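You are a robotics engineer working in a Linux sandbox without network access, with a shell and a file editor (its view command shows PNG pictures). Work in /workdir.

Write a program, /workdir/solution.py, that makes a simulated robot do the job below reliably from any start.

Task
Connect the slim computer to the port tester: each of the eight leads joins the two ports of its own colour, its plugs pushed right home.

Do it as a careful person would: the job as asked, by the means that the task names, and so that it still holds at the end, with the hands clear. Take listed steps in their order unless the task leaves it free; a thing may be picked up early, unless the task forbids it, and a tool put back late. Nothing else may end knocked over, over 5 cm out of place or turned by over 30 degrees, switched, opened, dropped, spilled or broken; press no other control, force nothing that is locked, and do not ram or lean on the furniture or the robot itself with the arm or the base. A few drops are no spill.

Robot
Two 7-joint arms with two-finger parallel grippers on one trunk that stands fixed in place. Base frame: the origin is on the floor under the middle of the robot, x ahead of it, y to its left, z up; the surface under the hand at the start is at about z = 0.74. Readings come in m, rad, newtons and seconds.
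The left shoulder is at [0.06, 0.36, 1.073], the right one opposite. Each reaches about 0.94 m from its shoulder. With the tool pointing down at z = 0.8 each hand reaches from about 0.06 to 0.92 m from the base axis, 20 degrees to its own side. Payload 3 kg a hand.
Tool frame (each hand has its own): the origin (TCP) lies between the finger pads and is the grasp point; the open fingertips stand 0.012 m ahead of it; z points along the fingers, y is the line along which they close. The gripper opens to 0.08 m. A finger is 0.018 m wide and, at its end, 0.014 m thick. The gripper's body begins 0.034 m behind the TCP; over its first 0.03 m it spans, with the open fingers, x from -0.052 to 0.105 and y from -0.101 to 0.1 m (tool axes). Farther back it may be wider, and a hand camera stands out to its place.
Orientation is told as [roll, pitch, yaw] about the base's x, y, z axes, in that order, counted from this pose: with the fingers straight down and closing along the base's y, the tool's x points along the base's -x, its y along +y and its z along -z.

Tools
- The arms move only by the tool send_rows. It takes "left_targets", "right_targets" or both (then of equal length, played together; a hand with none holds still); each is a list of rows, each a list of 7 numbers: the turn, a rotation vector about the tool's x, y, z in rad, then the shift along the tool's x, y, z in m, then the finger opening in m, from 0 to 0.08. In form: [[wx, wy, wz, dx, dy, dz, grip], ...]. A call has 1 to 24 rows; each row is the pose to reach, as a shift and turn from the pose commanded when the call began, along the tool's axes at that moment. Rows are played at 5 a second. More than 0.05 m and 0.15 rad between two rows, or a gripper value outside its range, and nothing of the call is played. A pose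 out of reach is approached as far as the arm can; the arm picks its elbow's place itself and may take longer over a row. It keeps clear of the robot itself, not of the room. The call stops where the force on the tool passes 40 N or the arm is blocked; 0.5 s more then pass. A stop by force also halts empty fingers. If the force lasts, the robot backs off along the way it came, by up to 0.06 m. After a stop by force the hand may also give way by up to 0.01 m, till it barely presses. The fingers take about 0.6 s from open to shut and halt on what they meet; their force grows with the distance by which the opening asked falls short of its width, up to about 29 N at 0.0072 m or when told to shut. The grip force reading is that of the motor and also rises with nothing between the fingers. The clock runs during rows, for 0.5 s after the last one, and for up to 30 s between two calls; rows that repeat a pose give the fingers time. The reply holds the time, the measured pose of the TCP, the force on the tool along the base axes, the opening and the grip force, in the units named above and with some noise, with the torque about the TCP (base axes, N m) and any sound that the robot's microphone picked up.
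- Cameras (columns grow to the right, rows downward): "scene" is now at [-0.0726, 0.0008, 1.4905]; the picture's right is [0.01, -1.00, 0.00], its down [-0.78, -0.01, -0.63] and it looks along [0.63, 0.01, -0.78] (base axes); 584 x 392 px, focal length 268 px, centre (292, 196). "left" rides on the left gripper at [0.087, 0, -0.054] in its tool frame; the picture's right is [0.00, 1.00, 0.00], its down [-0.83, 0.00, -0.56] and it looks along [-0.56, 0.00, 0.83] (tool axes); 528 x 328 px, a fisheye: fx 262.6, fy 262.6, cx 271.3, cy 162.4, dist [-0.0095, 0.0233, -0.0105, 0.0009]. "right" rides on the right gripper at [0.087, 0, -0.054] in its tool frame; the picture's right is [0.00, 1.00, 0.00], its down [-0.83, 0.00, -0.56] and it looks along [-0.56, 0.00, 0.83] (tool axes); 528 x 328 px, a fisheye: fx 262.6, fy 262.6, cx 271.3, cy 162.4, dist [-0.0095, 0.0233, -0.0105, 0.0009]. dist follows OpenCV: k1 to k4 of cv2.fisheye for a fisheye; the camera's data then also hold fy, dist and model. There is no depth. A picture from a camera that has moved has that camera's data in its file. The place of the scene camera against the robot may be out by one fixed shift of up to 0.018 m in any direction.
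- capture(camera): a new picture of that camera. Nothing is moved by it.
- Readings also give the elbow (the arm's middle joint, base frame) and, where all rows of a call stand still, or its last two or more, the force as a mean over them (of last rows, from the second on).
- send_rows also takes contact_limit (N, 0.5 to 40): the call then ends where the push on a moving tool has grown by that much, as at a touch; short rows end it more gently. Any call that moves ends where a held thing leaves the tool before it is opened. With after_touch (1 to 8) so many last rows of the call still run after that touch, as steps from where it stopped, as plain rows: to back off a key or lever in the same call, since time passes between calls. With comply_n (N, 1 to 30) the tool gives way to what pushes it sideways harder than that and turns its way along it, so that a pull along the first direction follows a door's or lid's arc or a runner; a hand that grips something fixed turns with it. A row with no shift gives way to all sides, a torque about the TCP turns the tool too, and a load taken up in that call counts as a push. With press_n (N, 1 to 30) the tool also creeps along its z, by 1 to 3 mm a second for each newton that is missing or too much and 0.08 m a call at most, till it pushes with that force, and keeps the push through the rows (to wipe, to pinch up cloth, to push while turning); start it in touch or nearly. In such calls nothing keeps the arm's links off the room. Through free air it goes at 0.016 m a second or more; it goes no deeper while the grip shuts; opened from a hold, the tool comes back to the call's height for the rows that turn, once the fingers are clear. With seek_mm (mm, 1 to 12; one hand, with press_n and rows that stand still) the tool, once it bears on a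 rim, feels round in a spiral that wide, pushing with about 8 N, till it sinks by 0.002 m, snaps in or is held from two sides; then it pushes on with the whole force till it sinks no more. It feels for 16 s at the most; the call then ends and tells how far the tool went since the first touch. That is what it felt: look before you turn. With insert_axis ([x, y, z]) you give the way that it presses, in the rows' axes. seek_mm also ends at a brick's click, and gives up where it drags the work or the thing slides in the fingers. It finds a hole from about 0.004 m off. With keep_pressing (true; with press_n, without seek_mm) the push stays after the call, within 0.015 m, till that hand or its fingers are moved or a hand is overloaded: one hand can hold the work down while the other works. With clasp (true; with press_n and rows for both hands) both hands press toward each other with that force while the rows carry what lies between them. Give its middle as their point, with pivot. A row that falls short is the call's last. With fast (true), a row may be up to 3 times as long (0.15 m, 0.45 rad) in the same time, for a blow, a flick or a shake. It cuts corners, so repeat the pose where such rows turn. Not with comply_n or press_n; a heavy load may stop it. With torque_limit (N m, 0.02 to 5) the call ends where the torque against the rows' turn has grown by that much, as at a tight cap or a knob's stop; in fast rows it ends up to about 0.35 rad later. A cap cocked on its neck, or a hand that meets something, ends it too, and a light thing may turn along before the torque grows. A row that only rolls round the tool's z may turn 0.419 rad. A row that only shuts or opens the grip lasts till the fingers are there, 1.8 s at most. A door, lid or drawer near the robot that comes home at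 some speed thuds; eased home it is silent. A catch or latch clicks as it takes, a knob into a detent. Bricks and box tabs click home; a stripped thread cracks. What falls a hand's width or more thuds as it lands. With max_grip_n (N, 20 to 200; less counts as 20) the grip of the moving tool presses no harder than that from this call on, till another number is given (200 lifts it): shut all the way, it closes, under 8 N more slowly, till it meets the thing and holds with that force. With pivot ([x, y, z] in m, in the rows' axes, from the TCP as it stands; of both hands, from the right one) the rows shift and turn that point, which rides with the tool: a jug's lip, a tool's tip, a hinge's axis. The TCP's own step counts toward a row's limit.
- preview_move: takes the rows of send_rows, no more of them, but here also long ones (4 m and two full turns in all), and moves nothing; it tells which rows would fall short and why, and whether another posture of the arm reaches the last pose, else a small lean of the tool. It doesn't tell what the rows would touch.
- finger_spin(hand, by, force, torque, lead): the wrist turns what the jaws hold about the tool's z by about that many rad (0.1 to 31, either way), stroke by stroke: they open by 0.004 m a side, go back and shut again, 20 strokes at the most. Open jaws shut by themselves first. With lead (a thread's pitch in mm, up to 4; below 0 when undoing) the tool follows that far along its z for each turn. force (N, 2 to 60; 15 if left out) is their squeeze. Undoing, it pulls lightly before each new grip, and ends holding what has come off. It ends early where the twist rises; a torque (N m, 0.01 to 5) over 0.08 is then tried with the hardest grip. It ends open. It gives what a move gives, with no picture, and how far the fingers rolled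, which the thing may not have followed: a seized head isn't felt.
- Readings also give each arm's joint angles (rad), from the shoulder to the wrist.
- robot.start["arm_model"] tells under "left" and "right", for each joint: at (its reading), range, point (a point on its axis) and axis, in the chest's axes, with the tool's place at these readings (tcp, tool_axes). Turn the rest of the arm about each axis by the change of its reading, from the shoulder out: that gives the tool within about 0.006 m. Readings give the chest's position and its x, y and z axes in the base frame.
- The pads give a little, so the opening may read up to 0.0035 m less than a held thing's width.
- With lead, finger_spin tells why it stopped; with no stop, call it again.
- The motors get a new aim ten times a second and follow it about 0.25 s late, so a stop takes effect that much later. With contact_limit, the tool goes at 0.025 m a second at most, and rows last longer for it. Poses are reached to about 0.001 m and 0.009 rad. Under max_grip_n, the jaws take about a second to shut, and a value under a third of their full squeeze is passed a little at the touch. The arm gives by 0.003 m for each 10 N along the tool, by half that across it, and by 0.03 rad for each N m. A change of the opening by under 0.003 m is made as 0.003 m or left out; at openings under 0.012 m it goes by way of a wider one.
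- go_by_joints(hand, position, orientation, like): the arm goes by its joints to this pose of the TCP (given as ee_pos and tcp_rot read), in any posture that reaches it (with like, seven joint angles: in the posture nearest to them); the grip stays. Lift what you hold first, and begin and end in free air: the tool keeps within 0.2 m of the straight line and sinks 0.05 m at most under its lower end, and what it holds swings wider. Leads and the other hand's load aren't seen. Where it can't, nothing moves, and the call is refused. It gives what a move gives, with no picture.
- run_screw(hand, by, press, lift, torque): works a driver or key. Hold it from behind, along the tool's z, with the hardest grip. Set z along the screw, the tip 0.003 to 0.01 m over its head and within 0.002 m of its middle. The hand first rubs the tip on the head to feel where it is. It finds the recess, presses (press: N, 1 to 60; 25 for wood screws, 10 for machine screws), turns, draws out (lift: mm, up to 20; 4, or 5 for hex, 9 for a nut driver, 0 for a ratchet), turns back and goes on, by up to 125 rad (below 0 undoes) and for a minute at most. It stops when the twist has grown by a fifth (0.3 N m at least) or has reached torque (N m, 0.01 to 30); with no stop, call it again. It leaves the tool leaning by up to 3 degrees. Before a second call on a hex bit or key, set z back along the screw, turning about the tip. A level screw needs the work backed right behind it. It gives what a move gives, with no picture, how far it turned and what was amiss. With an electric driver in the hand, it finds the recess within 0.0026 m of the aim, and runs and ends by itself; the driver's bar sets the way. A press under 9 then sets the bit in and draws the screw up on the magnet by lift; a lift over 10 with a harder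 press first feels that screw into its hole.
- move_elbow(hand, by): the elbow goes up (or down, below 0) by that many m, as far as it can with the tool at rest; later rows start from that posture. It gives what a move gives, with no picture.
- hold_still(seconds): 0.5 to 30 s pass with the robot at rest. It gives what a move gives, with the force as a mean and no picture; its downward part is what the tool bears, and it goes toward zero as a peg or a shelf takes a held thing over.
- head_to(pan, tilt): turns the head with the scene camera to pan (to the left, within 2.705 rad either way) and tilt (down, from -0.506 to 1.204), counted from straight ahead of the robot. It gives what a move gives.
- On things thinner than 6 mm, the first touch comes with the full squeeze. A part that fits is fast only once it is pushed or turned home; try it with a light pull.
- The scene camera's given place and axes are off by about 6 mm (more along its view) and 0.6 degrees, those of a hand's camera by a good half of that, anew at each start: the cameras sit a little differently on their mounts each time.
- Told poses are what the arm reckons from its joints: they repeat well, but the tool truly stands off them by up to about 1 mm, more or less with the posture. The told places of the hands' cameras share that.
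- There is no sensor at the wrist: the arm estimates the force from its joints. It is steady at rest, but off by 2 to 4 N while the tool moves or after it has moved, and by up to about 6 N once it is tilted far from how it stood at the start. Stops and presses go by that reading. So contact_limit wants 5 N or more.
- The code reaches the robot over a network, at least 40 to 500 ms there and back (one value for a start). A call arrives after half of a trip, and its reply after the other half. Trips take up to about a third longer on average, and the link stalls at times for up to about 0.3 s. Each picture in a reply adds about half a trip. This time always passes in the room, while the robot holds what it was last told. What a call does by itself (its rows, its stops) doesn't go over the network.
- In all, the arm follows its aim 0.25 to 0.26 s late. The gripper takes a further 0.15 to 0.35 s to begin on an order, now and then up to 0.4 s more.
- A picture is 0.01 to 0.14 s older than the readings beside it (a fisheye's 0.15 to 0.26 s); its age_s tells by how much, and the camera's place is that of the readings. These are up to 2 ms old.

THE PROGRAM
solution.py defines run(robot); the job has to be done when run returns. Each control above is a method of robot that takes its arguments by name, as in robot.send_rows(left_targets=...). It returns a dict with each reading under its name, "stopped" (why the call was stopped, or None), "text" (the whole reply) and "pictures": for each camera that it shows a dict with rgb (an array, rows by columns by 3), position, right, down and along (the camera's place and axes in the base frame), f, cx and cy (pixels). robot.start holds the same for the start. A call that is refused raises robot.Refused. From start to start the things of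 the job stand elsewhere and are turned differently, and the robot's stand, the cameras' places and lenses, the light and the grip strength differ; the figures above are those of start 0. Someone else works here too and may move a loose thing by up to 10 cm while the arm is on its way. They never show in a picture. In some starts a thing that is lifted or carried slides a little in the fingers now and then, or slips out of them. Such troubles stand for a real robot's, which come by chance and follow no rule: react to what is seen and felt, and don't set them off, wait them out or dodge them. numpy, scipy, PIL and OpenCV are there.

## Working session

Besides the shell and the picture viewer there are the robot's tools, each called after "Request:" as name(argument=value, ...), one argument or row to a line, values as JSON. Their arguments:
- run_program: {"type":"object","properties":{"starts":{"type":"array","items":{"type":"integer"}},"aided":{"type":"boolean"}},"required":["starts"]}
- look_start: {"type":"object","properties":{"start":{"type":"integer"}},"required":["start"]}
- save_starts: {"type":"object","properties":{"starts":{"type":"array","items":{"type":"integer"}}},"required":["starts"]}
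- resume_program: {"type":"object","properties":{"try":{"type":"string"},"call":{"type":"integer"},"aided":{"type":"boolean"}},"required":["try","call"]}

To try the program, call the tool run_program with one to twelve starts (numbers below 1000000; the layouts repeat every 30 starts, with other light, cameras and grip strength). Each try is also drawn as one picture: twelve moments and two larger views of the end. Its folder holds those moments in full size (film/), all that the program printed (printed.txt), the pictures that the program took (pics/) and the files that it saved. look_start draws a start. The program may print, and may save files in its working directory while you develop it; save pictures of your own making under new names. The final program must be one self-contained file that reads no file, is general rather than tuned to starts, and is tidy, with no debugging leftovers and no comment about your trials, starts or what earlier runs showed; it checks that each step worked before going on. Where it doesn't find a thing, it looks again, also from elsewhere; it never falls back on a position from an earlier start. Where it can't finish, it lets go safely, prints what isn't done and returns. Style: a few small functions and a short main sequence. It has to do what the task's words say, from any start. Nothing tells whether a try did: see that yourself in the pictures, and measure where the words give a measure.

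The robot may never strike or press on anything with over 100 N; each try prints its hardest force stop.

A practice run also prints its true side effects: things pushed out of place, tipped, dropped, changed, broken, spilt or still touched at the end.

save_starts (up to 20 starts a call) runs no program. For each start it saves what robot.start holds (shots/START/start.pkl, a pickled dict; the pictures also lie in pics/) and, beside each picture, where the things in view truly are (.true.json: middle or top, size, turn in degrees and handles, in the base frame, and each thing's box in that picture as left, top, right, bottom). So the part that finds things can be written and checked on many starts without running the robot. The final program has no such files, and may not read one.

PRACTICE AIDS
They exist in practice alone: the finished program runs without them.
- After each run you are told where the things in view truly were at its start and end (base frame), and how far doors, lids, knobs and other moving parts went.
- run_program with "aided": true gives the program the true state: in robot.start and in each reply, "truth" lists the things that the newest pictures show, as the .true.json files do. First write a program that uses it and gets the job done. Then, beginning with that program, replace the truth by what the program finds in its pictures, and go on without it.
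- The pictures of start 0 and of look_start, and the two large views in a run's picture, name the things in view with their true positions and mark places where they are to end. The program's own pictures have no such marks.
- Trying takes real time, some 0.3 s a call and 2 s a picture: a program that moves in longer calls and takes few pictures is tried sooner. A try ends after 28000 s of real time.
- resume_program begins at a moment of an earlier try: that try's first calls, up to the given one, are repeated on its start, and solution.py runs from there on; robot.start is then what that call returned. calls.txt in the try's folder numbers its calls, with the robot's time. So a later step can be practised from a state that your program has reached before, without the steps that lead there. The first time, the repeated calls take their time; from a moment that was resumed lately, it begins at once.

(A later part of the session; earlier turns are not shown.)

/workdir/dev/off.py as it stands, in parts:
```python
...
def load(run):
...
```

```bash
cd /workdir; head -c 1500 runs/058_start381/calls.txt; echo ...; tail -n 150 runs/058_start381/calls.txt | cut -c1-200
```

```text
1 2.8 s send_rows
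2 4.9 s go_by_joints
3 6.9 s go_by_joints
4 9.5 s send_rows
5 9.6 s capture
6 11.8 s send_rows
7 11.9 s capture
8 13.7 s send_rows
9 13.8 s capture
10 16.1 s send_rows
11 16.2 s capture
12 19.7 s send_rows
13 19.8 s capture
14 22.7 s send_rows
15 22.8 s capture
16 25.3 s send_rows
17 25.4 s capture
18 28.1 s send_rows
19 28.2 s capture
20 29.5 s send_rows
21 32.8 s send_rows
22 36.2 s go_by_joints
23 38.8 s send_rows
24 38.9 s capture
25 41.0 s send_rows
26 41.0 s capture
27 42.8 s send_rows
28 42.9 s capture
29 45.4 s send_rows
30 45.5 s capture
31 48.8 s send_rows
32 48.9 s capture
33 51.8 s send_rows
34 51.9 s capture
35 54.4 s send_rows
36 54.5 s capture
37 57.2 s send_rows
38 57.3 s capture
39 58.6 s send_rows
40 61.1 s send_rows
41 64.0 s send_rows
42 64.1 s capture
43 64.2 s capture
44 65.8 s send_rows
45 65.9 s capture
46 66.0 s capture
47 68.0 s send_rows
48 68.1 s capture
49 68.2 s capture
50 72.6 s send_rows
51 76.2 s send_rows
52 80.1 s send_rows
53 81.1 s send_rows
54 83.9 s send_rows
55 84.0 s capture
56 84.1 s capture
57 86.2 s send_rows
58 86.3 s capture
59 86.4 s capture
60 91.5 s send_rows
61 95.2 s send_rows
62 99.0 s send_rows
63 100.0 s send_rows
64 103.3 s send_rows
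65 103.4 s capture
66 103.5 s capture
67 105.7 s send_rows
68 105.8 s capture
69 106.0 s capture
70 111.6 s send_rows
71 115.0 s send_rows
72 115.1 s capture
73 116.8 s send_rows
74 116.8 s capture
75 119.4 s send_rows
76 120.8 s send_rows
77 121.8 s send_rows
78 123.8 s sen...
2109 4622.6 s send_rows
2110 4622.7 s capture
2111 4622.8 s capture
2112 4625.1 s send_rows
2113 4625.1 s capture
2114 4625.3 s capture
2115 4630.4 s send_rows
2116 4635.3 s send_rows
2117 4638.3 s send_rows
2118 4640.1 s send_rows
2119 4643.5 s send_rows
2120 4648.4 s send_rows
2121 4653.4 s send_rows
2122 4658.4 s send_rows
2123 4663.4 s send_rows
2124 4668.4 s send_rows
2125 4669.6 s send_rows
2126 4671.2 s send_rows
2127 4674.6 s send_rows
2128 4689.6 s send_rows
2129 4690.6 s send_rows
2130 4693.4 s go_by_joints
2131 4696.1 s send_rows
2132 4696.2 s capture
2133 4696.4 s capture
2134 4698.4 s send_rows
2135 4698.5 s capture
2136 4698.6 s capture
2137 4702.4 s send_rows
2138 4702.5 s capture
2139 4702.6 s capture
2140 4704.8 s send_rows
2141 4704.9 s capture
2142 4705.1 s capture
2143 4710.9 s send_rows
2144 4714.3 s send_rows
2145 4714.4 s capture
2146 4716.0 s send_rows
2147 4716.1 s capture
2148 4718.7 s send_rows
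2149 4720.1 s send_rows
2150 4722.1 s send_rows
2151 4722.9 s send_rows
2152 4724.3 s send_rows
2153 4726.2 s send_rows
2154 4727.0 s send_rows
2155 4728.2 s send_rows
2156 4730.1 s send_rows
2157 4733.5 s send_rows
2158 4735.7 s send_rows
2159 4739.5 s send_rows
2160 4755.2 s send_rows
2161 4756.2 s send_rows
2162 4759.1 s go_by_joints
2163 4760.5 s send_rows
2164 4761.3 s send_rows
2165 4762.3 s send_rows
2166 4763.2 s send_rows
2167 4766.1 s send_rows
2168 4766.1 s capture
2169 4766.3 s capture
2170 4768.3 s send_rows
2171 4768.4 s capture
2172 4768.5 s capture
2173 4773.6 s send_rows
2174 4776.8 s send_rows
2175 4776.9 s capture
2176 4778.6 s send_rows
2177 4778.6 s capture
2178 4781.1 s send_rows
2179 4782.5 s send_rows
2180 4783.4 s send_rows
2181 4785.4 s send_rows
2182 4786.2 s send_rows
2183 4787.6 s send_rows
2184 4788.6 s send_rows
2185 4790.7 s send_rows
2186 4791.6 s send_rows
2187 4792.8 s send_rows
2188 4794.8 s send_rows
2189 4799.8 s send_rows
2190 4801.4 s send_rows
2191 4802.8 s send_rows
2192 4804.0 s send_rows
2193 4805.6 s send_rows
2194 4807.4 s send_rows
2195 4811.3 s send_rows
2196 4828.8 s send_rows
2197 4829.8 s send_rows
2198 4832.8 s go_by_joints
2199 4834.2 s send_rows
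2200 4834.9 s send_rows
2201 4835.9 s send_rows
2202 4836.9 s send_rows
2203 4839.7 s send_rows
2204 4839.8 s capture
2205 4839.9 s capture
2206 4842.0 s send_rows
2207 4842.1 s capture
2208 4842.2 s capture
2209 4847.2 s send_rows
2210 4851.0 s send_rows
2211 4851.1 s capture
2212 4852.7 s send_rows
2213 4852.8 s capture
2214 4855.6 s send_rows
2215 4857.0 s send_rows
2216 4858.9 s send_rows
2217 4859.7 s send_rows
2218 4861.1 s send_rows
2219 4863.1 s send_rows
2220 4863.9 s send_rows
2221 4865.1 s send_rows
2222 4867.1 s send_rows
2223 4869.6 s send_rows
2224 4871.2 s send_rows
2225 4875.1 s send_rows
2226 4891.9 s send_rows
2227 4892.9 s send_rows
2228 4898.9 s go_by_joints
2229 4900.2 s send_rows
2230 4901.0 s send_rows
2231 4902.0 s send_rows
2232 4903.0 s send_rows
2233 4905.8 s send_rows
2234 4905.9 s capture
2235 4906.0 s capture
2236 4908.1 s send_rows
2237 4908.1 s capture
2238 4908.3 s capture
2239 4914.2 s send_rows
2240 4918.0 s send_rows
2241 4918.1 s capture
2242 4919.7 s send_rows
2243 4919.8 s capture
2244 4922.5 s send_rows
2245 4923.9 s send_rows
2246 4924.9 s send_rows
2247 4927.0 s send_rows
2248 4927.8 s send_rows
2249 4929.2 s send_rows
2250 4930.1 s send_rows
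2251 4932.1 s send_rows
2252 4935.8 s send_rows
2253 4937.6 s send_rows
2254 4941.6 s send_rows
2255 4959.4 s send_rows
2256 4960.4 s send_rows
2257 4964.3 s go_by_joints
2258 4966.1 s send_rows
```

```bash
cd /workdir; cat dev/p5_look.py dev/p6_ways.py
```

```text
# ---------------------------------------------------------------- looking at the table

def table_plan(hand, views, frame, xs, ys, step):
    """A plan of the table and the plugs on it, leaving out the boxes and what is plugged into them."""
    for view in views:
        for owner in (hand, hand.other):
            view.hide(owner.box, [-0.002, BOX_DEPTH], fan(BOX_WIDTH / 2, 5), [0.003 - PORT_HEIGHT, TOP])
            for colour in owner.home:
                view.hide(owner.port(colour), [-0.04, 0], fan(KINDS[colour].width / 2 + 0.0015, 2), [-0.007, 0.007])
    plan = Plan(views, hand.edge, frame, xs, ys, step)
    plan.hanging = plan.like * np.isin(COLOURS, list(hand.home | hand.other.home))
    plugs = sorted(find_plugs(plan, COLOURS), key=lambda plug: -plug.score)
    plugs = [plug for plug in plugs if abs(local(hand.middle(), plug.frame[:3, 3])[1]) < ROOM + 0.02]
    for plug in plugs:
        if plug.score > CLEAR:
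            plan.mark(plug)
    dump_plan(plan, plugs)  # dbg
    return plan, plugs


def look_at_port(hand, colour):
    """Look down along the box's face at a port, to see how its plug sits."""
    hand.grip = OPEN
    stand = level(hand.port(colour)) @ pose(0, -hand.out * 0.045, 0.08, yaw=-hand.out * np.pi / 2)
    hand.go(hand.above(0.12), stand @ pose(y=-hand.mount[0]), rest=2)
    view = hand.look()
    fits = [fit_box(view, hand.box @ pose(ahead), [3e-3, 1e-3, 1e-3, 1e-3, 1e-3, 0.02]) for ahead in (0, -0.003, 0.003)]
    seat = plug_at_port(view, max(fits, key=lambda fit: fit[1])[0] @ pose(*SLOTS[hand.order.index(colour)]), colour)
    note("   seat", hand.side, colour, seat and round(seat[0] * 1000, 1), seat and round(seat[1] * 1000, 1), [f[1] for f in fits])  # dbg
    return seat


def look_down(hands, back, aside):
    spots = {hand: hand.middle() @ pose(-back, hand.out * aside, 0.17, pitch=0.35) for hand in hands}
    for hand in hands:
        hand.grip = OPEN
    move({hand: [hand.above(0.15), spot] for hand, spot in spots.items()}, rest=2)
    return [hand.look() for hand in hands]


def find_edge(hands):
    """Find the table's front edge, where its grey gives way to the dark floor."""
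    middle = hands[0].middle()
    lines = [middle @ pose(yaw=yaw) @ pose(back) for yaw in fan(0.2, 41) for back in np.arange(-0.4, -0.24, 0.002)]
    contrast = 0
    for hand, view in zip(hands, look_down(hands, 0.19, 0.25)):
        marks = grid([-0.008, -0.002, 0.002, 0.008], hand.out * np.linspace(0.05, 0.4, 20), [0])
        light = view.colour_at(np.array([place(line, marks) for line in lines])).mean(-1).reshape(-1, 4, 20)
        contrast += np.median(light[:, 2:].sum(1) - light[:, :2].sum(1), 1)
    for hand in hands:
        hand.edge = lines[contrast.argmax()]
    note("table edge", hands[0].numbers(hands[0].edge), contrast.max())  # dbg


def survey(hands):
    """Look over the whole table with both hands, and again from elsewhere if a plug is missing."""
    views = look_down(hands, 0.19, 0.25) + look_down(hands, 0.03, 0.25)
    for hand, view in zip(hands, views[2:]):
        if not follow_box(hand, view):
            park(hand.other)
            if not any(hand.go(look, rest=2) and follow_box(hand, hand.look()) for look in box_looks(hand)):
                raise Stuck(f"The box on the {hand.side} is lost from sight.")
            park(hand)
    loose = Counter(colour for hand in hands for colour in COLOURS if colour not in hand.home)
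    area = hands[0].middle(), (-0.36, 0.12), (-ROOM - 0.05, ROOM + 0.05), 0.001
    plan, plugs = table_plan(hands[0], views, *area)
    if loose - Counter(plug.colour for plug in plugs if plug.score > CLEAR):
        plan, plugs = table_plan(hands[0], views + look_down(hands, 0.02, 0.34) + look_down(hands, 0.12, 0.19), *area)
    return plan, plugs


def overlaps(hand, plan, plugs):
    """How far the hand's box stands over each lead, from right to left; a hidden stretch is taken as straight."""
    depths = {}
    for colour in {plug.colour for plug in plugs}:
        points = np.vstack([cable_of(plan, plug)[0] for plug in plugs if plug.colour == colour])
        x, y, _ = local(level(hand.box), points).T
        depths[colour] = np.interp(fan(BOX_WIDTH / 2, 12), np.sort(y), x[np.argsort(y)])
    return depths


def examine(hand, plug):
    """Look at a plug from close by, from two sides: its exact pose and a plan of what lies round it."""
    spot, views = pose(*plug.frame[:2, 3], TABLE + 0.1, yaw=heading(plug.frame)), []
    stand = spot @ (pose(-0.045, yaw=np.pi) if np.cos(heading(spot) - hand.bearing(spot)) < -0.7 else pose(0.03))
    for side in (-1, 1):
        hand.go(hand.off_shoulder(stand @ pose(0, side * 0.06, pitch=0.3)), rest=2)
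        note("   joints", hand.joints)  # dbg
        views.append(hand.look())
    plan, plugs = table_plan(hand, views, spot, (-0.13, 0.06), (-0.08, 0.08), 0.0007)
    for seen in plugs:
        if seen.colour == plug.colour and apart(seen.frame, spot) < 0.045:
            return settled(fit_plug(views, seen), plan), plan
    return None, plan


def settled(plug, plan):
    """The plug, laid level on the table unless it is seen to rest on something."""
    kind, half = KINDS[plug.colour], standing_height(plug) / 2
    ends = place(plug.frame, [(0, 0, 0), (-kind.body, 0, 0)])[:, 2] - TABLE - half
    beneath = sheet(level(plug.frame), np.arange(-0.055, kind.tip, 0.002), fan(kind.width / 2 + 0.003, 12))
    note("fit", plug.colour, round(plug.score, 2), plug.frame[:3, 3], angles(plug.frame), round(crowding(plan, plug.colour, beneath), 1), np.round(ends * 1000, 1))  # dbg
    if ends.max() > (0.002 if crowding(plan, plug.colour, beneath) > 0.3 else 0.005):
        return plug
    frame = pose(*plug.frame[:2, 3], TABLE + half, roll=on_edge(plug) * np.pi / 2, yaw=heading(plug.frame))
    return plug._replace(frame=frame)


def crowding(plan, colour, points):
    """What other leads lie at these points: 0 for none, 1 for a loose cable, 3 for a plug or a hanging cable."""
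    layers = plan.like, plan.thick, plan.hanging
    cables, plugs, hanging = (np.sort(plan.foreign(layer, colour, points))[-6:].mean() for layer in layers)
    return float(ramp(cables, 0.25, 0.6) + 2 * ramp(max(plugs, hanging), 0.25, 0.6))
# ---------------------------------------------------------------- ways to get at a plug

Way = namedtuple("Way", "deed cost frame width end direct", defaults=(OPEN, None, False))


def within_reach(hand, frame):
    """A grasp, leaning if it is too far off for an upright hand, with the fingertips no lower than before."""
    tips, leaned = grid([-FINGER_WIDE / 2, FINGER_WIDE / 2], [-0.02, 0.02], [-FINGER_TIP]), hand.leaning(frame)
    return raised(leaned, place(frame, tips)[:, 2].min() - place(leaned, tips)[:, 2].min())


def grasp_at(hand, plan, plug, back, pitch, skew):
    """The grasp so far behind a plug's shoulder; it costs more where the fingers come down on other leads."""
    kind, yaw = KINDS[plug.colour], heading(plug.frame) + skew
    width = kind.width if back < kind.body + FINGER_WIDE / 2 else RELIEF_WIDTH
    width = (width + FINGER_WIDE * abs(np.sin(skew))) / np.cos(skew)
    x, y, z = place(plug.frame, (FINGER_TIP * min(pitch, 0) - back, 0, 0))
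    beside = width / 2 + np.linspace(0.002, FINGER_THICK + 0.005, 12)
    crowd = crowding(plan, plug.colour, sheet(pose(x, y, z, yaw=yaw), fan(0.011, 12), np.r_[-beside, beside]))
    tips = max(z - standing_height(plug) / 2 + 0.0015, min(TABLE + CABLE, z - 0.0017) if crowd > 0.3 else 0)
    z = tips + FINGER_TIP * np.cos(pitch) + FINGER_WIDE / 2 * abs(np.sin(pitch))
    frame = within_reach(hand, pose(x, y, z, pitch=pitch, yaw=yaw))
    return Way("move", crowd + 0.6 * abs(pitch) + abs(skew), frame, width)


def reaches_port(hand, colour, grasp):
    """Whether the hand can push a plug home with a grasp that is given in the plug's frame."""
    return hand.reaches(hand.port(colour) @ pose(0.012) @ grasp)


def upright_grasp(hand, colour, back):
    """The most upright grasp (in the plug's frame) so far behind its shoulder with which the hand reaches the port."""
    options = [pose(-back, 0, -0.005, pitch=pitch) @ pose(z=FINGER_TIP) for pitch in (0, -0.11, -0.22, -0.33)]
    return next((grasp for grasp in options if reaches_port(hand, colour, pose(0.003) @ grasp)), options[-1])


def hangs_over(hand, colour, frame):
    """Whether the cable of a lead may hang over a place once the lead is plugged in."""
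    offsets = [local(owner.port(colour), frame[:3, 3]) * (1, owner.out, 1) for owner in (hand, hand.other)]
    return all(ahead > -0.2 and outward < 0.06 + min(ahead + 0.13, 0) for ahead, outward, _ in offsets)


def exposure(hand, frame):
    """From 0 to 1, how far a loose plug lies inside the loops that the leads form once they are plugged in."""
    ahead, aside, _ = local(hand.middle(), place(frame, (-0.02, 0, 0)))
    return ramp(np.hypot(ahead / 0.25, aside / 0.29), 1.1, 0.8)


def overhung(hand, frame):
    """Whether the cables of plugs that are home hang high over a place."""
    offsets = [local(owner.port(colour), frame[:3, 3]) * (1, owner.out, 1)
               for owner in (hand, hand.other) for colour in owner.home]
    return any(ahead > -0.1 and -0.12 < outward < 0.04 for ahead, outward, _ in offsets)


def narrow_port(hand, colour):
    """Whether a plug that is home, or the other box's corner, leaves no room for a finger beside this plug's body."""
    beside = [KINDS[other].width for other in hand.home if abs(hand.order.index(other) - hand.order.index(colour)) == 1]
    ahead, aside, _ = local(hand.port(colour), place(hand.other.box, (0, hand.out * BOX_WIDTH / 2, 0)))
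    room = PORT_PITCH - (KINDS[colour].width + max(beside, default=0)) / 2
    return room < FINGER_THICK + 0.0008 or ahead < -0.008 and abs(aside) < 0.045


def holding_places(hand, plan, plug):
    """Where along a plug the hand has room to hold it: as upright as may be, and leaning as its port needs."""
    body = KINDS[plug.colour].body
    best_first = [body - 0.005, body - 0.009, body - 0.001, body - 0.012, body + 0.002, 0.006, 0.001, body + 0.011]
    for rank, back in enumerate(best_first):
        slants = [(pitch, 0) for pitch in (0, 0.17, 0.34, 0.5) if pitch < 0.17 + 40 * back]
        slants += [(0, skew) for skew in (0.4, -0.4, 0.8, -0.8) if 0.01 < back < body]
        needed = angles(upright_grasp(hand, plug.colour, back))[1]
        for options in (slants, [(needed, 0)] * bool(needed)):
            ways = (grasp_at(hand, plan, plug, back, *slant) for slant in options)
            way = next((way for way in ways if hand.fits(way.frame)), None)
            if way:
                yield back, way._replace(cost=way.cost + 0.03 * rank)


def grasps(hand, plan, plug):
    """The grasps of a plug: to insert it with, at once or after a change of grip, or only to move it."""
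    kind, by_relief = KINDS[plug.colour], narrow_port(hand, plug.colour)
    covered = crowding(plan, plug.colour, sheet(plug.frame, np.linspace(-kind.body, -0.003, 24), [-0.002, 0, 0.002]))
    if covered > 0.3: note("   covered", plug.colour, hand.side, round(covered, 1))  # dbg
    for back, way in holding_places(hand, plan, plug):
        cost, on_relief = way.cost + covered, way.width == RELIEF_WIDTH
        pitch, grasp = angles(way.frame)[1] - angles(plug.frame)[1], np.linalg.inv(plug.frame) @ way.frame
        yield way._replace(cost=cost + 1.2 + on_relief)
        most = 0.12 if on_relief else -1 if by_relief or back < 0.013 else min((back - 0.013) / 0.024, 0.4)
        direct = -0.4 < pitch < most and not on_edge(plug) and reaches_port(hand, plug.colour, grasp)
        nose_free = pitch < 0.1 and back > 0.022 and not on_relief
        if (direct or nose_free) and way.width <= kind.width and not beside_box(hand, plug):
            extra = 0.5 * (on_relief and not by_relief) if direct else 0.9 - 30 * min(back - 0.022, 0.005)
            yield way._replace(deed="insert", cost=cost + extra, direct=direct)


def nearest_box(hand, plug):
    return level(min(hand.box, hand.other.box, key=lambda box: apart(box, plug.frame)))


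def beside_box(hand, plug):
    """Whether a plug lies so far back that its lead passes under a box."""
    return local(nearest_box(hand, plug), place(plug.frame, (-0.04, 0, 0)))[0] > -0.005


def hooks(plan, plug, box):
    """Where fingertips can get behind a plug or its cable (box frame), with the deed, its cost and the plug's lag."""
    x, y, _ = local(box, sheet(plug.frame, [-0.036, 0], fan(KINDS[plug.colour].width / 2, 2))).T
    yield "rake", 0.8, x.max() + 0.004, y.mean(), 0.022
    yield "rake", 1.0, x.max() + 0.001, y.mean(), 0.022
    points, along = cable_of(plan, plug)
    x, y, _ = local(box, points).T
    for length in np.arange(0.02, min(along.max() - 0.03, 0.2), 0.02):
        stretch = np.argsort(abs(along - length))[:20]
        yield "comb", 2 + 6 * length, x[stretch].max() + 0.004, y[stretch].mean(), 0.02 + 0.5 * length


def rakes(hand, plan, plug):
    """The strokes of the fingertips that draw a plug away from a box, if it lies too near one to be grasped."""
    box = nearest_box(hand, plug)
    held = pose(*place(plug.frame, (-0.03, 0, 0))[:2], TABLE + 0.0135, yaw=heading(plug.frame))
    need = next((far for far in np.arange(0, 0.16, 0.005) if hand.fits(pose(*-far * box[:3, 0]) @ held, 0.004)), 0)
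    for deed, cost, behind, side, lag in hooks(plan, plug, box) if need and not beside_box(hand, plug) else []:
        def fingertips(ahead, pitch):
            height = TABLE + (0.005 if deed == "rake" and not pitch else 0.0017) - box[2, 3]
            return box @ pose(ahead, side, height, pitch=pitch) @ pose(FINGER_WIDE / 2, 0, FINGER_TIP)

        start = next(filter(hand.fits, (fingertips(behind, pitch) for pitch in (0, -0.2, -0.4))), None)
        lane = np.arange(-need - lag - 0.02, 0.021, 0.002) + behind, side + np.linspace(-0.02, 0.035, 14) * hand.out
        if start is not None:
            cost += crowding(plan, plug.colour, sheet(box, *lane)) + 6 * overhung(hand, start)
            yield Way(deed, cost, start, end=fingertips(behind - need - lag, 0))


def tugs(hand, plan, plug):
    """The grasps of a plug's cable by which the plug can be lifted out into the open."""
    points, along = cable_of(plan, plug)
    for length in np.arange(0.02, min(along.max() - 0.03, 0.25), 0.01):
        ahead, behind = (points[np.argsort(abs(along - length - side))[:5]].mean(0) for side in (-0.008, 0.008))
        yaw = np.arctan2(*(ahead - behind)[1::-1])
        frame = within_reach(hand, pose(*(ahead + behind)[:2] / 2, TABLE + FINGER_TIP + 0.001, yaw=yaw))
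        footprint = sheet(frame, fan(0.011, 12), fan(0.026, 27))
        between_pads = sheet(frame, fan(0.014, 15), fan(0.011, 12))
        if hand.fits(frame, 0.003) and np.linalg.norm(points - frame[:3, 3], axis=1).min() < 0.008:
            crowd = crowding(plan, plug.colour, footprint) + 3 * crowding(plan, plug.colour, between_pads)
            yield Way("tug", 2.5 + 8 * length + crowd, frame, CABLE, end=pose(-0.04 - length))


def cheapest(hand, plug, ways, barred):
    """The best way to deal with a plug; a deed grows dearer each time it is tried, most of all in the same place."""
    def weighed(way):
        repeats = sum(apart(way.frame, frame) < 0.005 for frame in hand.tried)
        too_weak = hand.pins(plug.colour) and way.width > RELIEF_WIDTH
        return way._replace(cost=way.cost + 0.8 * hand.tries[plug.colour, way.deed] + repeats + 2 * too_weak)

    barred = barred or hand.pins(plug.colour)
    allowed = [way for way in ways if not (barred and way.deed == "insert")]
    return min(map(weighed, allowed), key=lambda way: way.cost, default=None)


def free_spot(hand, plan, colour):
    """A place on the table where a plug has room round it, can be grasped and keeps its lead nearly straight."""
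    spots = sheet(hand.middle(), np.arange(-0.29, -0.035, 0.005), hand.out * np.arange(0.1, 0.4, 0.01))
    spots = spots[local(hand.edge, spots)[:, 0] > 0.055]
    facing = pose(yaw=heading(hand.middle()) + hand.out * np.pi / 2)
    worth = -0.05 * np.linalg.norm(spots - hand.aim[:3, 3], axis=1)
    for layer, enough, length in ((plan.like, 0.03, 0.04), (plan.thick, 0.04, 0.04), (plan.thick, 0.015, 0.14)):
        taken = (np.delete(layer, COLOURS.index(colour), -1).max(-1) > 0.4) | (plan.seen == 0)
        room = cv2.distanceTransform(np.uint8(~taken), cv2.DIST_L2, 3) * plan.step
        tail = sheet(facing, -np.arange(0, length + 0.01, 0.02), [0])
        worth += plan.read(room, spots[:, None] + tail).min(1).clip(0, enough)
    span = np.linalg.norm(place(facing, (-0.04, 0, 0)) + spots - hand.other.lead_end(colour)[:3, 3], axis=1)
    least, most = (0.35, LEAD - 0.1) if hand.other.held or colour in hand.other.home else (LEAD - 0.06, LEAD - 0.01)
    worth -= 0.5 * (span - most).clip(0) + 0.3 * (least - span).clip(0)
    spots = [pose(*spot) @ facing for spot in spots[np.argsort(-worth)[:600]]]
    return next((spot for spot in spots if hand.fits(spot @ pose(-0.035, 0, 0.013), 0.012)), spots[0])
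```

```bash
cd /workdir; cat dev/p4_hand.py; ls runs/058_start381/pics | sort -n | head -20; ls runs/058_start381/pics | sort -n | tail -8; ls runs/058_start381/film
```

```text
# ---------------------------------------------------------------- the hands

ARM, WRIST, POSTURE = 0.716, (0.088, 0.207), [-0.7, -0.3, 0.8, 2.3, 0.35, 0.9, -0.3]
HULL = np.vstack([grid(fan(0.016, 5), fan(0.095, 19), [0.033]),
                  grid(fan(0.025, 7), fan(0.103, 19), [0.052]),
                  grid(fan(0.032, 7), fan(0.103, 19), [0.075]),
                  grid([-0.07, -0.05, 0.03, 0.054], [-0.024, 0, 0.024], [0.044]),
                  np.linspace((-0.088, -0.026, 0.044), (-0.108, -0.026, 0.062), 5),
                  np.linspace((-0.088, 0.026, 0.044), (-0.108, 0.026, 0.062), 5),
                  grid([-0.01, 0.01], [-0.027, 0.027], [-0.012, 0.005]), grid([-0.01, 0.01], [-0.04, 0.04], [0.02])])


class Stuck(Exception):
    """The job cannot go on."""


class Hand:
    """One arm with its camera and its box. Its frame has x ahead of the camera and z up the hand."""

    def __init__(self, robot, side):
        self.robot, self.side, self.out = robot, side, 1 if side == "left" else -1
        self.shoulder = pose(*np.add(robot.start["chest position"], robot.start["arm_model"][side]["point"][0]))
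        self.other = self.box = self.first_box = self.edge = None
        self.mount, self.order, self.home, self.proud = np.zeros(6), [], set(), set()
        self.grip, self.lead, self.held, self.pinned = OPEN, None, None, None
        self.heard, self.tries, self.tried, self.lies = set(), Counter(), [], {}
        self.read(robot.start)
        self.aim, self.yaw, self.stopped = self.tool, heading(self.tool), False

    def read(self, reply):
        self.tool = pose(*reply[f"{self.side}_ee_pos"], *reply[f"{self.side}_tcp_rot"])
        self.force = np.array(reply[f"{self.side}_wrist_force"])
        self.width, self.joints = reply[f"{self.side}_width"], np.array(reply[f"{self.side}_joint angles"])
        self.listen(reply)

    def listen(self, reply):
        """A plug snaps as it goes home and pops as it comes out."""
        sounds = "".join(line for line in reply["text"].splitlines() if line.startswith("heard"))
        self.heard.update(sound for sound in ("snap", "pop") if sound in sounds)

    def bearing(self, frame):
        """The direction from the shoulder to a pose."""
        ahead, aside = frame[:2, 3] - self.shoulder[:2, 3]
        return np.arctan2(aside, ahead)

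    def reaches(self, frame, margin=0.005):
        """Whether the arm is long enough for a pose, going by where its wrist would be."""
        x, y, z = local(frame, self.shoulder[:3, 3])
        return np.hypot(np.hypot(x, y) - WRIST[0], z - WRIST[1]) < ARM - margin

    def leaning(self, frame):
        """The pose, leaning toward the shoulder as far as it must to be within reach."""
        pivot = pose(*frame[:3, 3], yaw=self.bearing(frame))
        leaned = (pivot @ pose(pitch=-lean) @ np.linalg.inv(pivot) @ frame for lean in np.arange(0, 0.6, 0.02))
        return next((option for option in leaned if self.reaches(option, 0)), frame)

    def numbers(self, frame, last_yaw=0.0):
        """A pose as six numbers, with the yaw counted so that the wrist gets there from the last one."""
        roll, pitch, yaw = angles(frame)
        yaws = yaw + 2 * np.pi * np.arange(-1, 2)
        strain = np.maximum(abs(self.out * (yaws - self.bearing(frame)) + 0.6) - 2.9, 0)
        return np.array([*frame[:3, 3], roll, pitch, yaws[np.argmin(abs(yaws - last_yaw) + 12 * strain)]])

    def rows(self, frames):
        changes = [between(self.aim @ FINGERS_DOWN, frame @ FINGERS_DOWN) for frame in frames]
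        return [[*map(float, change[3:]), *map(float, change[:3]), float(self.grip)] for change in changes]

    def played(self, frames, reply):
        """Take in the reply to these poses; tell whether the hand went all the way."""
        self.read(reply)
        short = "out of reach" in reply["text"] and np.linalg.norm(between(frames[-1], self.tool)) > 0.003
        self.stopped = bool(reply["stopped"])
        self.aim = self.tool if self.stopped or short else frames[-1]
        self.yaw = np.unwrap([self.yaw, *map(heading, frames), heading(self.aim)])[-1]
        return not (self.stopped or short)

    def go(self, *frames, **how):
        return move({self: frames}, **how)

    def reach(self, goal):
        """Go to a pose in free air and take out what the arm misses it by."""
        arrived = self.go(goal, step=0.02, rest=1)
        miss = between(self.aim, self.tool)
        if arrived and (np.linalg.norm(miss[:3]) > 0.0009 or np.linalg.norm(miss[3:]) > 0.012):
            self.aim = self.aim @ twist(0.7 * miss)
            arrived = self.go(goal, rest=1)
        return arrived

        self.grip = opening
        return self.go(self.aim, rest=3)

    def above(self, height):
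        """The present pose, at least so high over the table."""
        return raised(self.aim, max(TABLE + height - self.aim[2, 3], 0))

    def look(self):
        reply = self.robot.capture(camera=self.side)
        self.listen(reply)
        view = View(reply["pictures"][self.side], self.mount)
        for side in (1, -1):
            span = side * (self.width / 2 + np.array([-0.002, FINGER_THICK + 0.003]))
            view.hide(self.tool, [-0.011, 0.011], span, [-FINGER_TIP - 0.002, 0.01])
            view.hide(self.tool, [-0.011, 0.011], span + side * 0.012, [0.006, 0.04])
        return view

    def port(self, colour):
        return self.box @ pose(*SLOTS[self.order.index(colour)])

    def lead_end(self, colour):
        """Where the cable of a lead ends on this hand's side, as last known."""
        if self.held:
            return self.aim @ pose(-0.02)
        if colour in self.home:
            return self.port(colour) @ pose(-0.06)
        return self.lies.get(colour, self.box @ pose(-0.2)) @ pose(-0.04)

    def pins(self, colour):
        """Whether a lead is under one of the boxes, or has an end where no hand can get at it."""
        return colour in (self.pinned, self.other.pinned)

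    def pull(self):
        """How hard the lead in hand may be drawn: least when its other end is home, more when it has snagged before."""
        if self.lead in self.other.home:
            return TAUT
        return min(TAUT + 2 * self.tries[self.lead, "snag"], 2 * TAUT) if self.home or self.other.home else 3 * TAUT

    def middle(self):
        """The frame on the table between the two boxes' faces."""
        yaw = 0 if self.edge is None else heading(self.edge)
        return pose(*(self.box[:2, 3] + self.other.box[:2, 3]) / 2, TABLE, yaw=yaw)

    def off_shoulder(self, frame, least=0.28):
        """The pose, moved ahead if the arm cannot fold that far."""
        ahead, aside = frame[:2, 3] - self.shoulder[:2, 3]
        return pose(max(np.sqrt(max(least ** 2 - aside ** 2, 0)) - ahead, 0)) @ frame

    def fits(self, frame, margin=0.0):
        """Whether the hand can stand at a pose, clear of the boxes, their plugs and the things at the sides."""
        hull = place(frame, HULL)
        for hand in (self, self.other):
            x, y, z = local(hand.box, hull).T
            over_box = (x > -0.002 - margin) & (x < BOX_DEPTH) & (abs(y) < BOX_WIDTH / 2 + 0.003 + margin)
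            if (z[over_box] < TOP + 0.003).any():
                return False
            for colour in hand.home:
                aside = abs(y - SLOTS[hand.order.index(colour), 1])
                over_plug = (x > -0.034 - margin) & (x < 0) & (aside < 0.016 + margin)
                if (z[over_plug] < KINDS[colour].height / 2 + 0.001).any():
                    return False
        within = abs(local(self.middle(), hull)[:, 1]).max() < ROOM + 0.04 - margin
        return within and apart(frame, self.shoulder) > 0.225 + margin and self.reaches(frame, 0)


def move(routes, step=0.045, rest=0, **limits):
    """Take each hand through its poses, all in step; tell whether they got there."""
    hands = list(routes)
    tracks = {hand: [np.r_[hand.aim[:3, 3], angles(hand.aim)[:2], hand.yaw]] for hand in hands}
    for goals in zip(*routes.values()):
        last = {hand: track[-1] for hand, track in tracks.items()}
        legs = {hand: hand.numbers(hand.leaning(goal), last[hand][5]) - last[hand] for hand, goal in zip(hands, goals)}
        count = max(int(max(np.linalg.norm(leg[:3]) / step, abs(leg[3:]).sum() / 0.14)) + 1 for leg in legs.values())
        for hand, leg in legs.items():
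            tracks[hand] += [last[hand] + leg * (i + 1) / count for i in range(count)]
    tracks = {hand: [pose(*at) for at in track[1:] + track[-1:] * rest] for hand, track in tracks.items()}
    for first in range(0, len(tracks[hands[0]]), 22):
        parts = {hand: track[first:first + 22] for hand, track in tracks.items()}
        reply = hands[0].robot.send_rows(**{f"{h.side}_targets": h.rows(part) for h, part in parts.items()}, **limits)
        if not all([hand.played(part, reply) for hand, part in parts.items()]):
            return False
    return True


def haul(routes, step=0.02):
    """Move with a lead in tow; if it goes taut, stop and give it some slack."""
    starts = {hand: hand.aim for hand in routes}
    if move(routes, step, contact_limit=max(hand.pull() for hand in routes)):
        return True
    for hand in routes:
        hand.tries[hand.lead, "snag"] += 1
    note("TAUT", *[x for h in routes for x in (h.side, h.numbers(starts[h])[:3].round(3), h.numbers(h.aim).round(3), h.force)])  # dbg
    for h in routes: h.look()  # dbg
    move({hand: [pose(*0.25 * (start - hand.aim)[:3, 3]) @ hand.aim] for hand, start in starts.items()}, step=0.02)
    return False


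def parking_spot(hand):
    return pose(0.48, hand.out * 0.5, TABLE + 0.28)


def park(*hands):
    """Take the hands out of the way, and the arms back to their usual posture."""
    move({hand: [hand.above(0.2), parking_spot(hand)] for hand in hands}, step=0.04)
    for hand in hands:
        if abs(hand.joints - POSTURE).max() > 0.9:
            with suppress(hand.robot.Refused):
                spot = parking_spot(hand)[:3, 3].tolist()
                hand.read(hand.robot.go_by_joints(hand=hand.side, position=spot, orientation=[0, 0, 0], like=POSTURE))
                hand.aim, hand.yaw = hand.tool, heading(hand.tool)


def box_looks(hand):
    return [pose(x, hand.out * y, TABLE + 0.26) for x, y in ((0.55, 0.16), (0.62, 0.1), (0.48, 0.22), (0.66, 0.2))]


def study_box(hand, first_look):
    """Find the hand's box, read its colours and calibrate the camera on it."""
    hand.go(first_look, rest=2)
    box, score = spot_box(hand.look(), pose(*first_look[:2, 3] + (0.12, 0), TABLE + PORT_HEIGHT), wide=True)
    if score < 3 or hand.out * box[1, 3] < 0:
        return False
    views, boxes, order = [], [], None
    for stand in BOX_VIEWS:
        hand.go(level(box) @ pose(*stand), rest=2)
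        views.append(hand.look())
        boxes.append(locate_box(views[-1], boxes[0] if boxes else box, order)[0])
        box = pose(*boxes[0][:2, 3], TABLE + PORT_HEIGHT, yaw=heading(boxes[0]))
        order = port_colours(views[0], boxes[0])
    hand.go(hand.above(0.2))
    mount, box, error = calibrate(views, boxes)
    note(hand.side, round(score, 1), "".join(c[:3] for c in order), np.round(mount * 1000, 1), hand.numbers(box), round(error, 2), np.max([agreement(v, box, order) for v in views], 0).round(1))  # dbg
    if error < 0.45 and agreement(views[0], box, order).mean() > 0.6 and abs(box[2, 3] - TABLE - PORT_HEIGHT) < 0.016:
        hand.mount, hand.box, hand.first_box, hand.order = mount, box, box, order
    return hand.box is not None


def follow_box(hand, view):
    """Bring the box's frame up to date, searching ever wider; tell whether the view shows the box."""
    box, support = fit_box(view, hand.box, KNOWN_BOX)
    for yaw, enough in ((0, 115), (0.55, 55), (-0.55, 55)):
        if support < enough or agreement(view, box, hand.order).mean() < 0.3:
            box, support = locate_box(view, hand.box @ pose(yaw=yaw), hand.order, wide=True)
    note("box", hand.side, support, np.round(between(hand.box, box) * 1000, 1), round(float(agreement(view, box, hand.order).mean()), 2))  # dbg
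    if support < 55 or agreement(view, box, hand.order).mean() < 0.3:
        return False
    hand.box = box
    return True
000_left.json
000_left.png
000_right.json
000_right.png
000_scene.json
000_scene.png
006_left.json
006_left.png
008_left.json
008_left.png
011_left.json
011_left.png
013_left.json
013_left.png
016_left.json
016_left.png
018_left.json
018_left.png
021_left.json
021_left.png
2317_left.json
2317_left.png
2318_right.json
2318_right.png
2321_right.json
2321_right.png
2323_right.json
2323_right.png
00_0s.png
01_80s.png
02_195s.png
03_446s.png
04_867s.png
05_1196s.png
06_1819s.png
07_2492s.png
08_3260s.png
09_3808s.png
10_4447s.png
11_4966s.png
```

```bash
cd /workdir; cat > tmp/seq.py <<'E'
import sys,glob,os,json,cv2,numpy as np
run,out,lo,hi=sys.argv[1],sys.argv[2],int(sys.argv[3]),int(sys.argv[4])
mode=sys.argv[5] if len(sys.argv)>5 else 'all'
fs=sorted(glob.glob(f'runs/{run}/pics/*_*.png'),key=lambda f:int(os.path.basename(f).split('_')[0]))
ims=[]
for f in fs:
    n=int(os.path.basename(f).split('_')[0])
    if not lo<=n<=hi or 'scene' in f: continue
    j=json.load(open(f[:-4]+'.json'))
    p=j['position']
    if mode=='low' and p[2]>0.95: continue
    im=cv2.imread(f)
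    im=cv2.resize(im,None,fx=0.72,fy=0.72,interpolation=cv2.INTER_AREA)
    cv2.putText(im,f"{n}{os.path.basename(f).split('_')[1][0]} {p[0]:.2f} {p[1]:.2f} {p[2]:.2f}",(3,14),0,0.45,(0,255,255),1)
    ims.append(im)
print(len(ims))
ims=ims[:40]
while len(ims)%5: ims.append(np.zeros_like(ims[0]))
cv2.imwrite(out,np.vstack([np.hstack(ims[i:i+5]) for i in range(0,len(ims),5)]))
E
python3 tmp/seq.py 058_start381 tmp/a.png 2150 2330; python3 - <<'E'
import glob,os,json
fs=sorted(glob.glob('/workdir/runs/058_start381/pics/*_*.json'),key=lambda f:int(os.path.basename(f).split('_')[0]))
s=''
for f in fs:
    if 'scene' in f: continue
    j=json.load(open(f)); p=j['position']; b=os.path.basename(f)
    s+=f"{b.split('_')[0]}{b.split('_')[1][0]}:{p[0]*100:.0f},{p[1]*100:.0f},{p[2]*100:.0f} "
print(s[-6000:])
E
```

```text
37
:42,-33,99 1059l:58,17,99 1060r:57,-33,99 1062l:59,26,99 1063r:59,-42,99 1065l:49,11,99 1066r:48,-27,99 1069l:36,12,92 1071l:38,24,92 1081l:42,17,99 1082r:42,-33,99 1084l:58,17,99 1085r:58,-33,99 1087l:59,26,99 1088r:59,-42,99 1090l:49,11,99 1091r:49,-27,99 1094l:36,12,92 1096l:38,24,92 1123l:42,17,99 1124r:42,-33,99 1126l:58,17,99 1127r:58,-33,99 1129l:59,26,99 1130r:59,-42,99 1132l:49,11,99 1133r:48,-27,99 1153l:42,17,99 1154r:42,-33,99 1156l:58,17,99 1157r:58,-33,99 1159l:59,26,99 1160r:59,-42,99 1162l:49,11,99 1163r:49,-27,99 1184l:42,17,99 1185r:42,-33,99 1188l:58,17,99 1189r:58,-33,99 1191l:59,26,99 1192r:59,-42,99 1194l:49,11,99 1195r:49,-27,99 1198l:46,3,92 1200l:47,15,92 1215l:42,17,99 1216r:42,-33,99 1218l:58,17,99 1219r:58,-33,99 1221l:59,26,99 1222r:58,-42,99 1224l:49,11,99 1225r:49,-27,99 1228r:42,-8,92 1230r:53,-4,92 1247l:42,17,99 1248r:42,-33,99 1250l:58,17,99 1251r:58,-33,99 1253l:59,26,99 1254r:59,-42,99 1256l:49,11,99 1257r:49,-27,99 1260l:67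,22,91 1262l:67,18,91 1264l:67,12,91 1266l:67,9,91 1268l:67,6,91 1270l:67,3,91 1272l:67,0,91 1275r:66,-19,92 1277r:66,-22,92 1279r:66,-26,92 1281r:66,-29,92 1283r:66,-31,92 1285r:66,-34,92 1287r:67,-37,92 1289l:42,17,99 1290r:42,-33,99 1292l:58,17,99 1293r:58,-33,99 1295l:59,26,99 1296r:59,-42,99 1298l:49,11,99 1299r:49,-27,99 1325l:42,17,99 1326r:42,-33,99 1328l:58,17,99 1329r:58,-33,99 1331l:59,26,99 1332r:58,-42,99 1334l:49,11,99 1335r:49,-27,99 1338l:67,21,91 1340l:67,18,91 1342l:67,12,91 1344l:67,9,91 1346l:67,6,91 1348l:68,3,91 1350l:68,0,91 1353r:66,-20,91 1355r:66,-23,91 1357r:66,-29,91 1359r:66,-32,91 1361r:66,-35,92 1363r:66,-38,91 1365l:42,17,99 1366r:42,-33,99 1368l:58,17,99 1369r:57,-33,99 1371l:59,26,99 1372r:58,-42,99 1374l:49,11,99 1375r:49,-27,99 1378l:65,3,92 1380l:55,9,92 1386l:42,17,99 1387r:42,-33,99 1389l:58,17,99 1390r:58,-33,99 1392l:59,26,99 1393r:59,-42,99 1395l:49,11,99 1396r:49,-27,99 1413l:41,17,99 1414r:42,-33,99 1416l:57,17,99 1417r:58,-33,99 1419l:58,26,99 1420r:59,-42,99 1422l:48,11,99 1423r:49,-27,99 1426l:67,22,91 1428l:67,13,91 1430l:67,10,91 1432l:67,7,91 1434l:67,4,91 1436l:67,1,91 1439r:66,-20,91 1441r:66,-23,91 1443r:66,-29,91 1445r:66,-32,91 1447r:66,-35,91 1449r:67,-38,92 1451l:41,17,99 1452r:42,-33,99 1454l:57,17,99 1455r:58,-33,99 1457l:58,26,99 1458r:58,-42,99 1460l:48,11,99 1461r:49,-27,99 1464l:55,-5,92 1466l:56,7,92 1472l:41,17,99 1473r:42,-33,99 1475l:57,17,99 1476r:58,-33,99 1478l:58,26,99 1479r:59,-42,99 1481l:48,11,99 1482r:49,-27,99 1485l:55,-6,92 1487l:56,6,92 1503l:42,17,99 1504r:41,-33,99 1506l:58,17,99 1507r:57,-33,99 1509l:59,26,99 1510r:59,-42,99 1512l:49,11,99 1513r:49,-27,99 1516r:51,-20,91 1518r:51,-8,91 1524l:42,17,99 1525r:41,-33,99 1527l:57,17,99 1528r:58,-33,99 1530l:59,26,99 1531r:59,-42,99 1533l:49,11,99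 1534r:49,-27,99 1537r:51,-20,91 1539r:51,-8,91 1556l:41,17,99 1557r:41,-33,99 1559l:57,17,99 1560r:57,-33,99 1562l:58,26,99 1563r:59,-42,99 1565l:48,11,99 1566r:49,-27,99 1577l:42,17,99 1578r:42,-33,99 1580l:58,17,99 1581r:58,-33,99 1583l:59,26,99 1584r:59,-42,99 1586l:49,11,99 1587r:49,-27,99 1590l:52,-1,92 1592l:43,7,92 1610l:42,17,99 1611r:42,-33,99 1613l:58,17,99 1614r:58,-33,99 1616l:59,26,99 1617r:59,-42,99 1619l:49,11,99 1620r:49,-27,99 1623l:49,-5,92 1625l:52,7,92 1651l:42,17,99 1652r:42,-33,99 1654l:58,17,99 1655r:58,-33,99 1657l:59,26,99 1658r:59,-42,99 1661l:49,11,99 1662r:48,-27,99 1675l:42,17,99 1676r:41,-33,99 1678l:58,17,99 1679r:57,-33,99 1681l:59,26,99 1682r:58,-42,99 1684l:49,11,99 1685r:48,-27,99 1695l:42,17,99 1696r:42,-33,99 1698l:58,17,99 1699r:58,-33,99 1701l:59,26,99 1702r:59,-42,99 1704l:48,11,99 1705r:49,-27,99 1715l:42,17,99 1716r:41,-33,99 1718l:58,17,99 1719r:57,-33,99 1721l:59,26,99 1722r:58,-42,99 1724l:49,11,99 1725r:48,-27,99 1729r:47,-6,92 1731r:59,-9,92 1747l:42,17,99 1748r:42,-33,99 1750l:58,17,99 1751r:58,-33,99 1753l:59,26,99 1754r:59,-42,99 1756l:49,11,99 1757r:49,-27,99 1760r:52,-22,92 1762r:53,-10,92 1781l:42,17,99 1782r:41,-33,99 1784l:58,17,99 1785r:57,-33,99 1787l:59,26,99 1788r:59,-42,99 1790l:49,11,99 1791r:49,-27,99 1794l:67,22,91 1796l:67,13,91 1798l:67,10,91 1800l:68,4,91 1802l:68,1,91 1805r:66,-19,91 1807r:66,-22,91 1809r:66,-28,91 1811r:67,-32,91 1813r:67,-34,91 1815r:67,-38,91 1817l:42,17,99 1818r:42,-33,99 1820l:58,17,99 1821r:58,-33,99 1823l:59,26,99 1824r:59,-42,99 1826l:49,11,99 1827r:49,-27,99 1831r:60,-23,92 1833r:59,-11,92 1848l:42,17,99 1849r:42,-33,99 1851l:58,17,99 1852r:57,-33,99 1854l:59,26,99 1855r:59,-42,99 1857l:49,11,99 1858r:49,-27,99 1861r:56,-22,92 1863r:50,-11,92 1878l:42,17,99 1879r:42,-33,99 1881l:58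,17,99 1882r:57,-33,99 1884l:59,26,99 1885r:59,-42,99 1887l:49,11,99 1888r:48,-27,99 1898l:42,17,99 1899r:41,-33,99 1901l:58,17,99 1902r:57,-33,99 1904l:59,26,99 1905r:58,-42,99 1907l:49,11,99 1908r:48,-27,99 1926l:42,17,99 1927r:41,-33,99 1929l:58,17,99 1930r:57,-33,99 1932l:59,26,99 1933r:58,-42,99 1935l:49,11,99 1936r:48,-27,99 1939r:39,-31,92 1941r:49,-25,92 1996l:42,17,99 1997r:42,-33,99 1999l:58,17,99 2000r:58,-33,99 2003r:42,-36,92 2005r:46,-25,92 2015r:51,-19,89 2036l:42,17,99 2037r:41,-33,99 2039l:58,17,99 2040r:57,-33,99 2042l:59,26,99 2043r:59,-42,99 2045l:49,11,99 2046r:49,-27,99 2049l:53,6,92 2051l:44,14,92 2059r:47,-27,92 2061r:57,-33,92 2070r:53,-12,91 2113l:52,11,90 2133l:42,17,99 2134r:41,-33,99 2136l:58,17,99 2137r:58,-33,99 2139l:59,26,99 2140r:59,-42,99 2142l:49,11,99 2143r:49,-27,99 2146l:41,2,92 2148l:39,14,92 2160l:51,2,89 2183l:42,17,99 2184r:42,-33,99 2186l:58,17,99 2187r:58,-33,99 2189l:59,26,99 2190r:59,-42,99 2192l:49,11,99 2193r:49,-27,99 2212l:42,17,99 2213r:42,-33,99 2215l:58,17,99 2216r:58,-33,99 2218l:59,26,99 2219r:59,-42,99 2221l:49,11,99 2222r:49,-27,99 2225r:44,-16,92 2227r:56,-16,92 2248l:42,17,99 2249r:42,-33,99 2251l:58,17,99 2252r:58,-33,99 2255r:42,-16,92 2257r:54,-15,92 2284l:42,17,99 2285r:42,-33,99 2287l:58,17,99 2288r:58,-33,99 2291r:43,-10,92 2293r:55,-14,92 2314l:41,17,99 2315r:42,-33,99 2317l:58,17,99 2318r:58,-33,99 2321r:43,-10,92 2323r:55,-13,92 
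```

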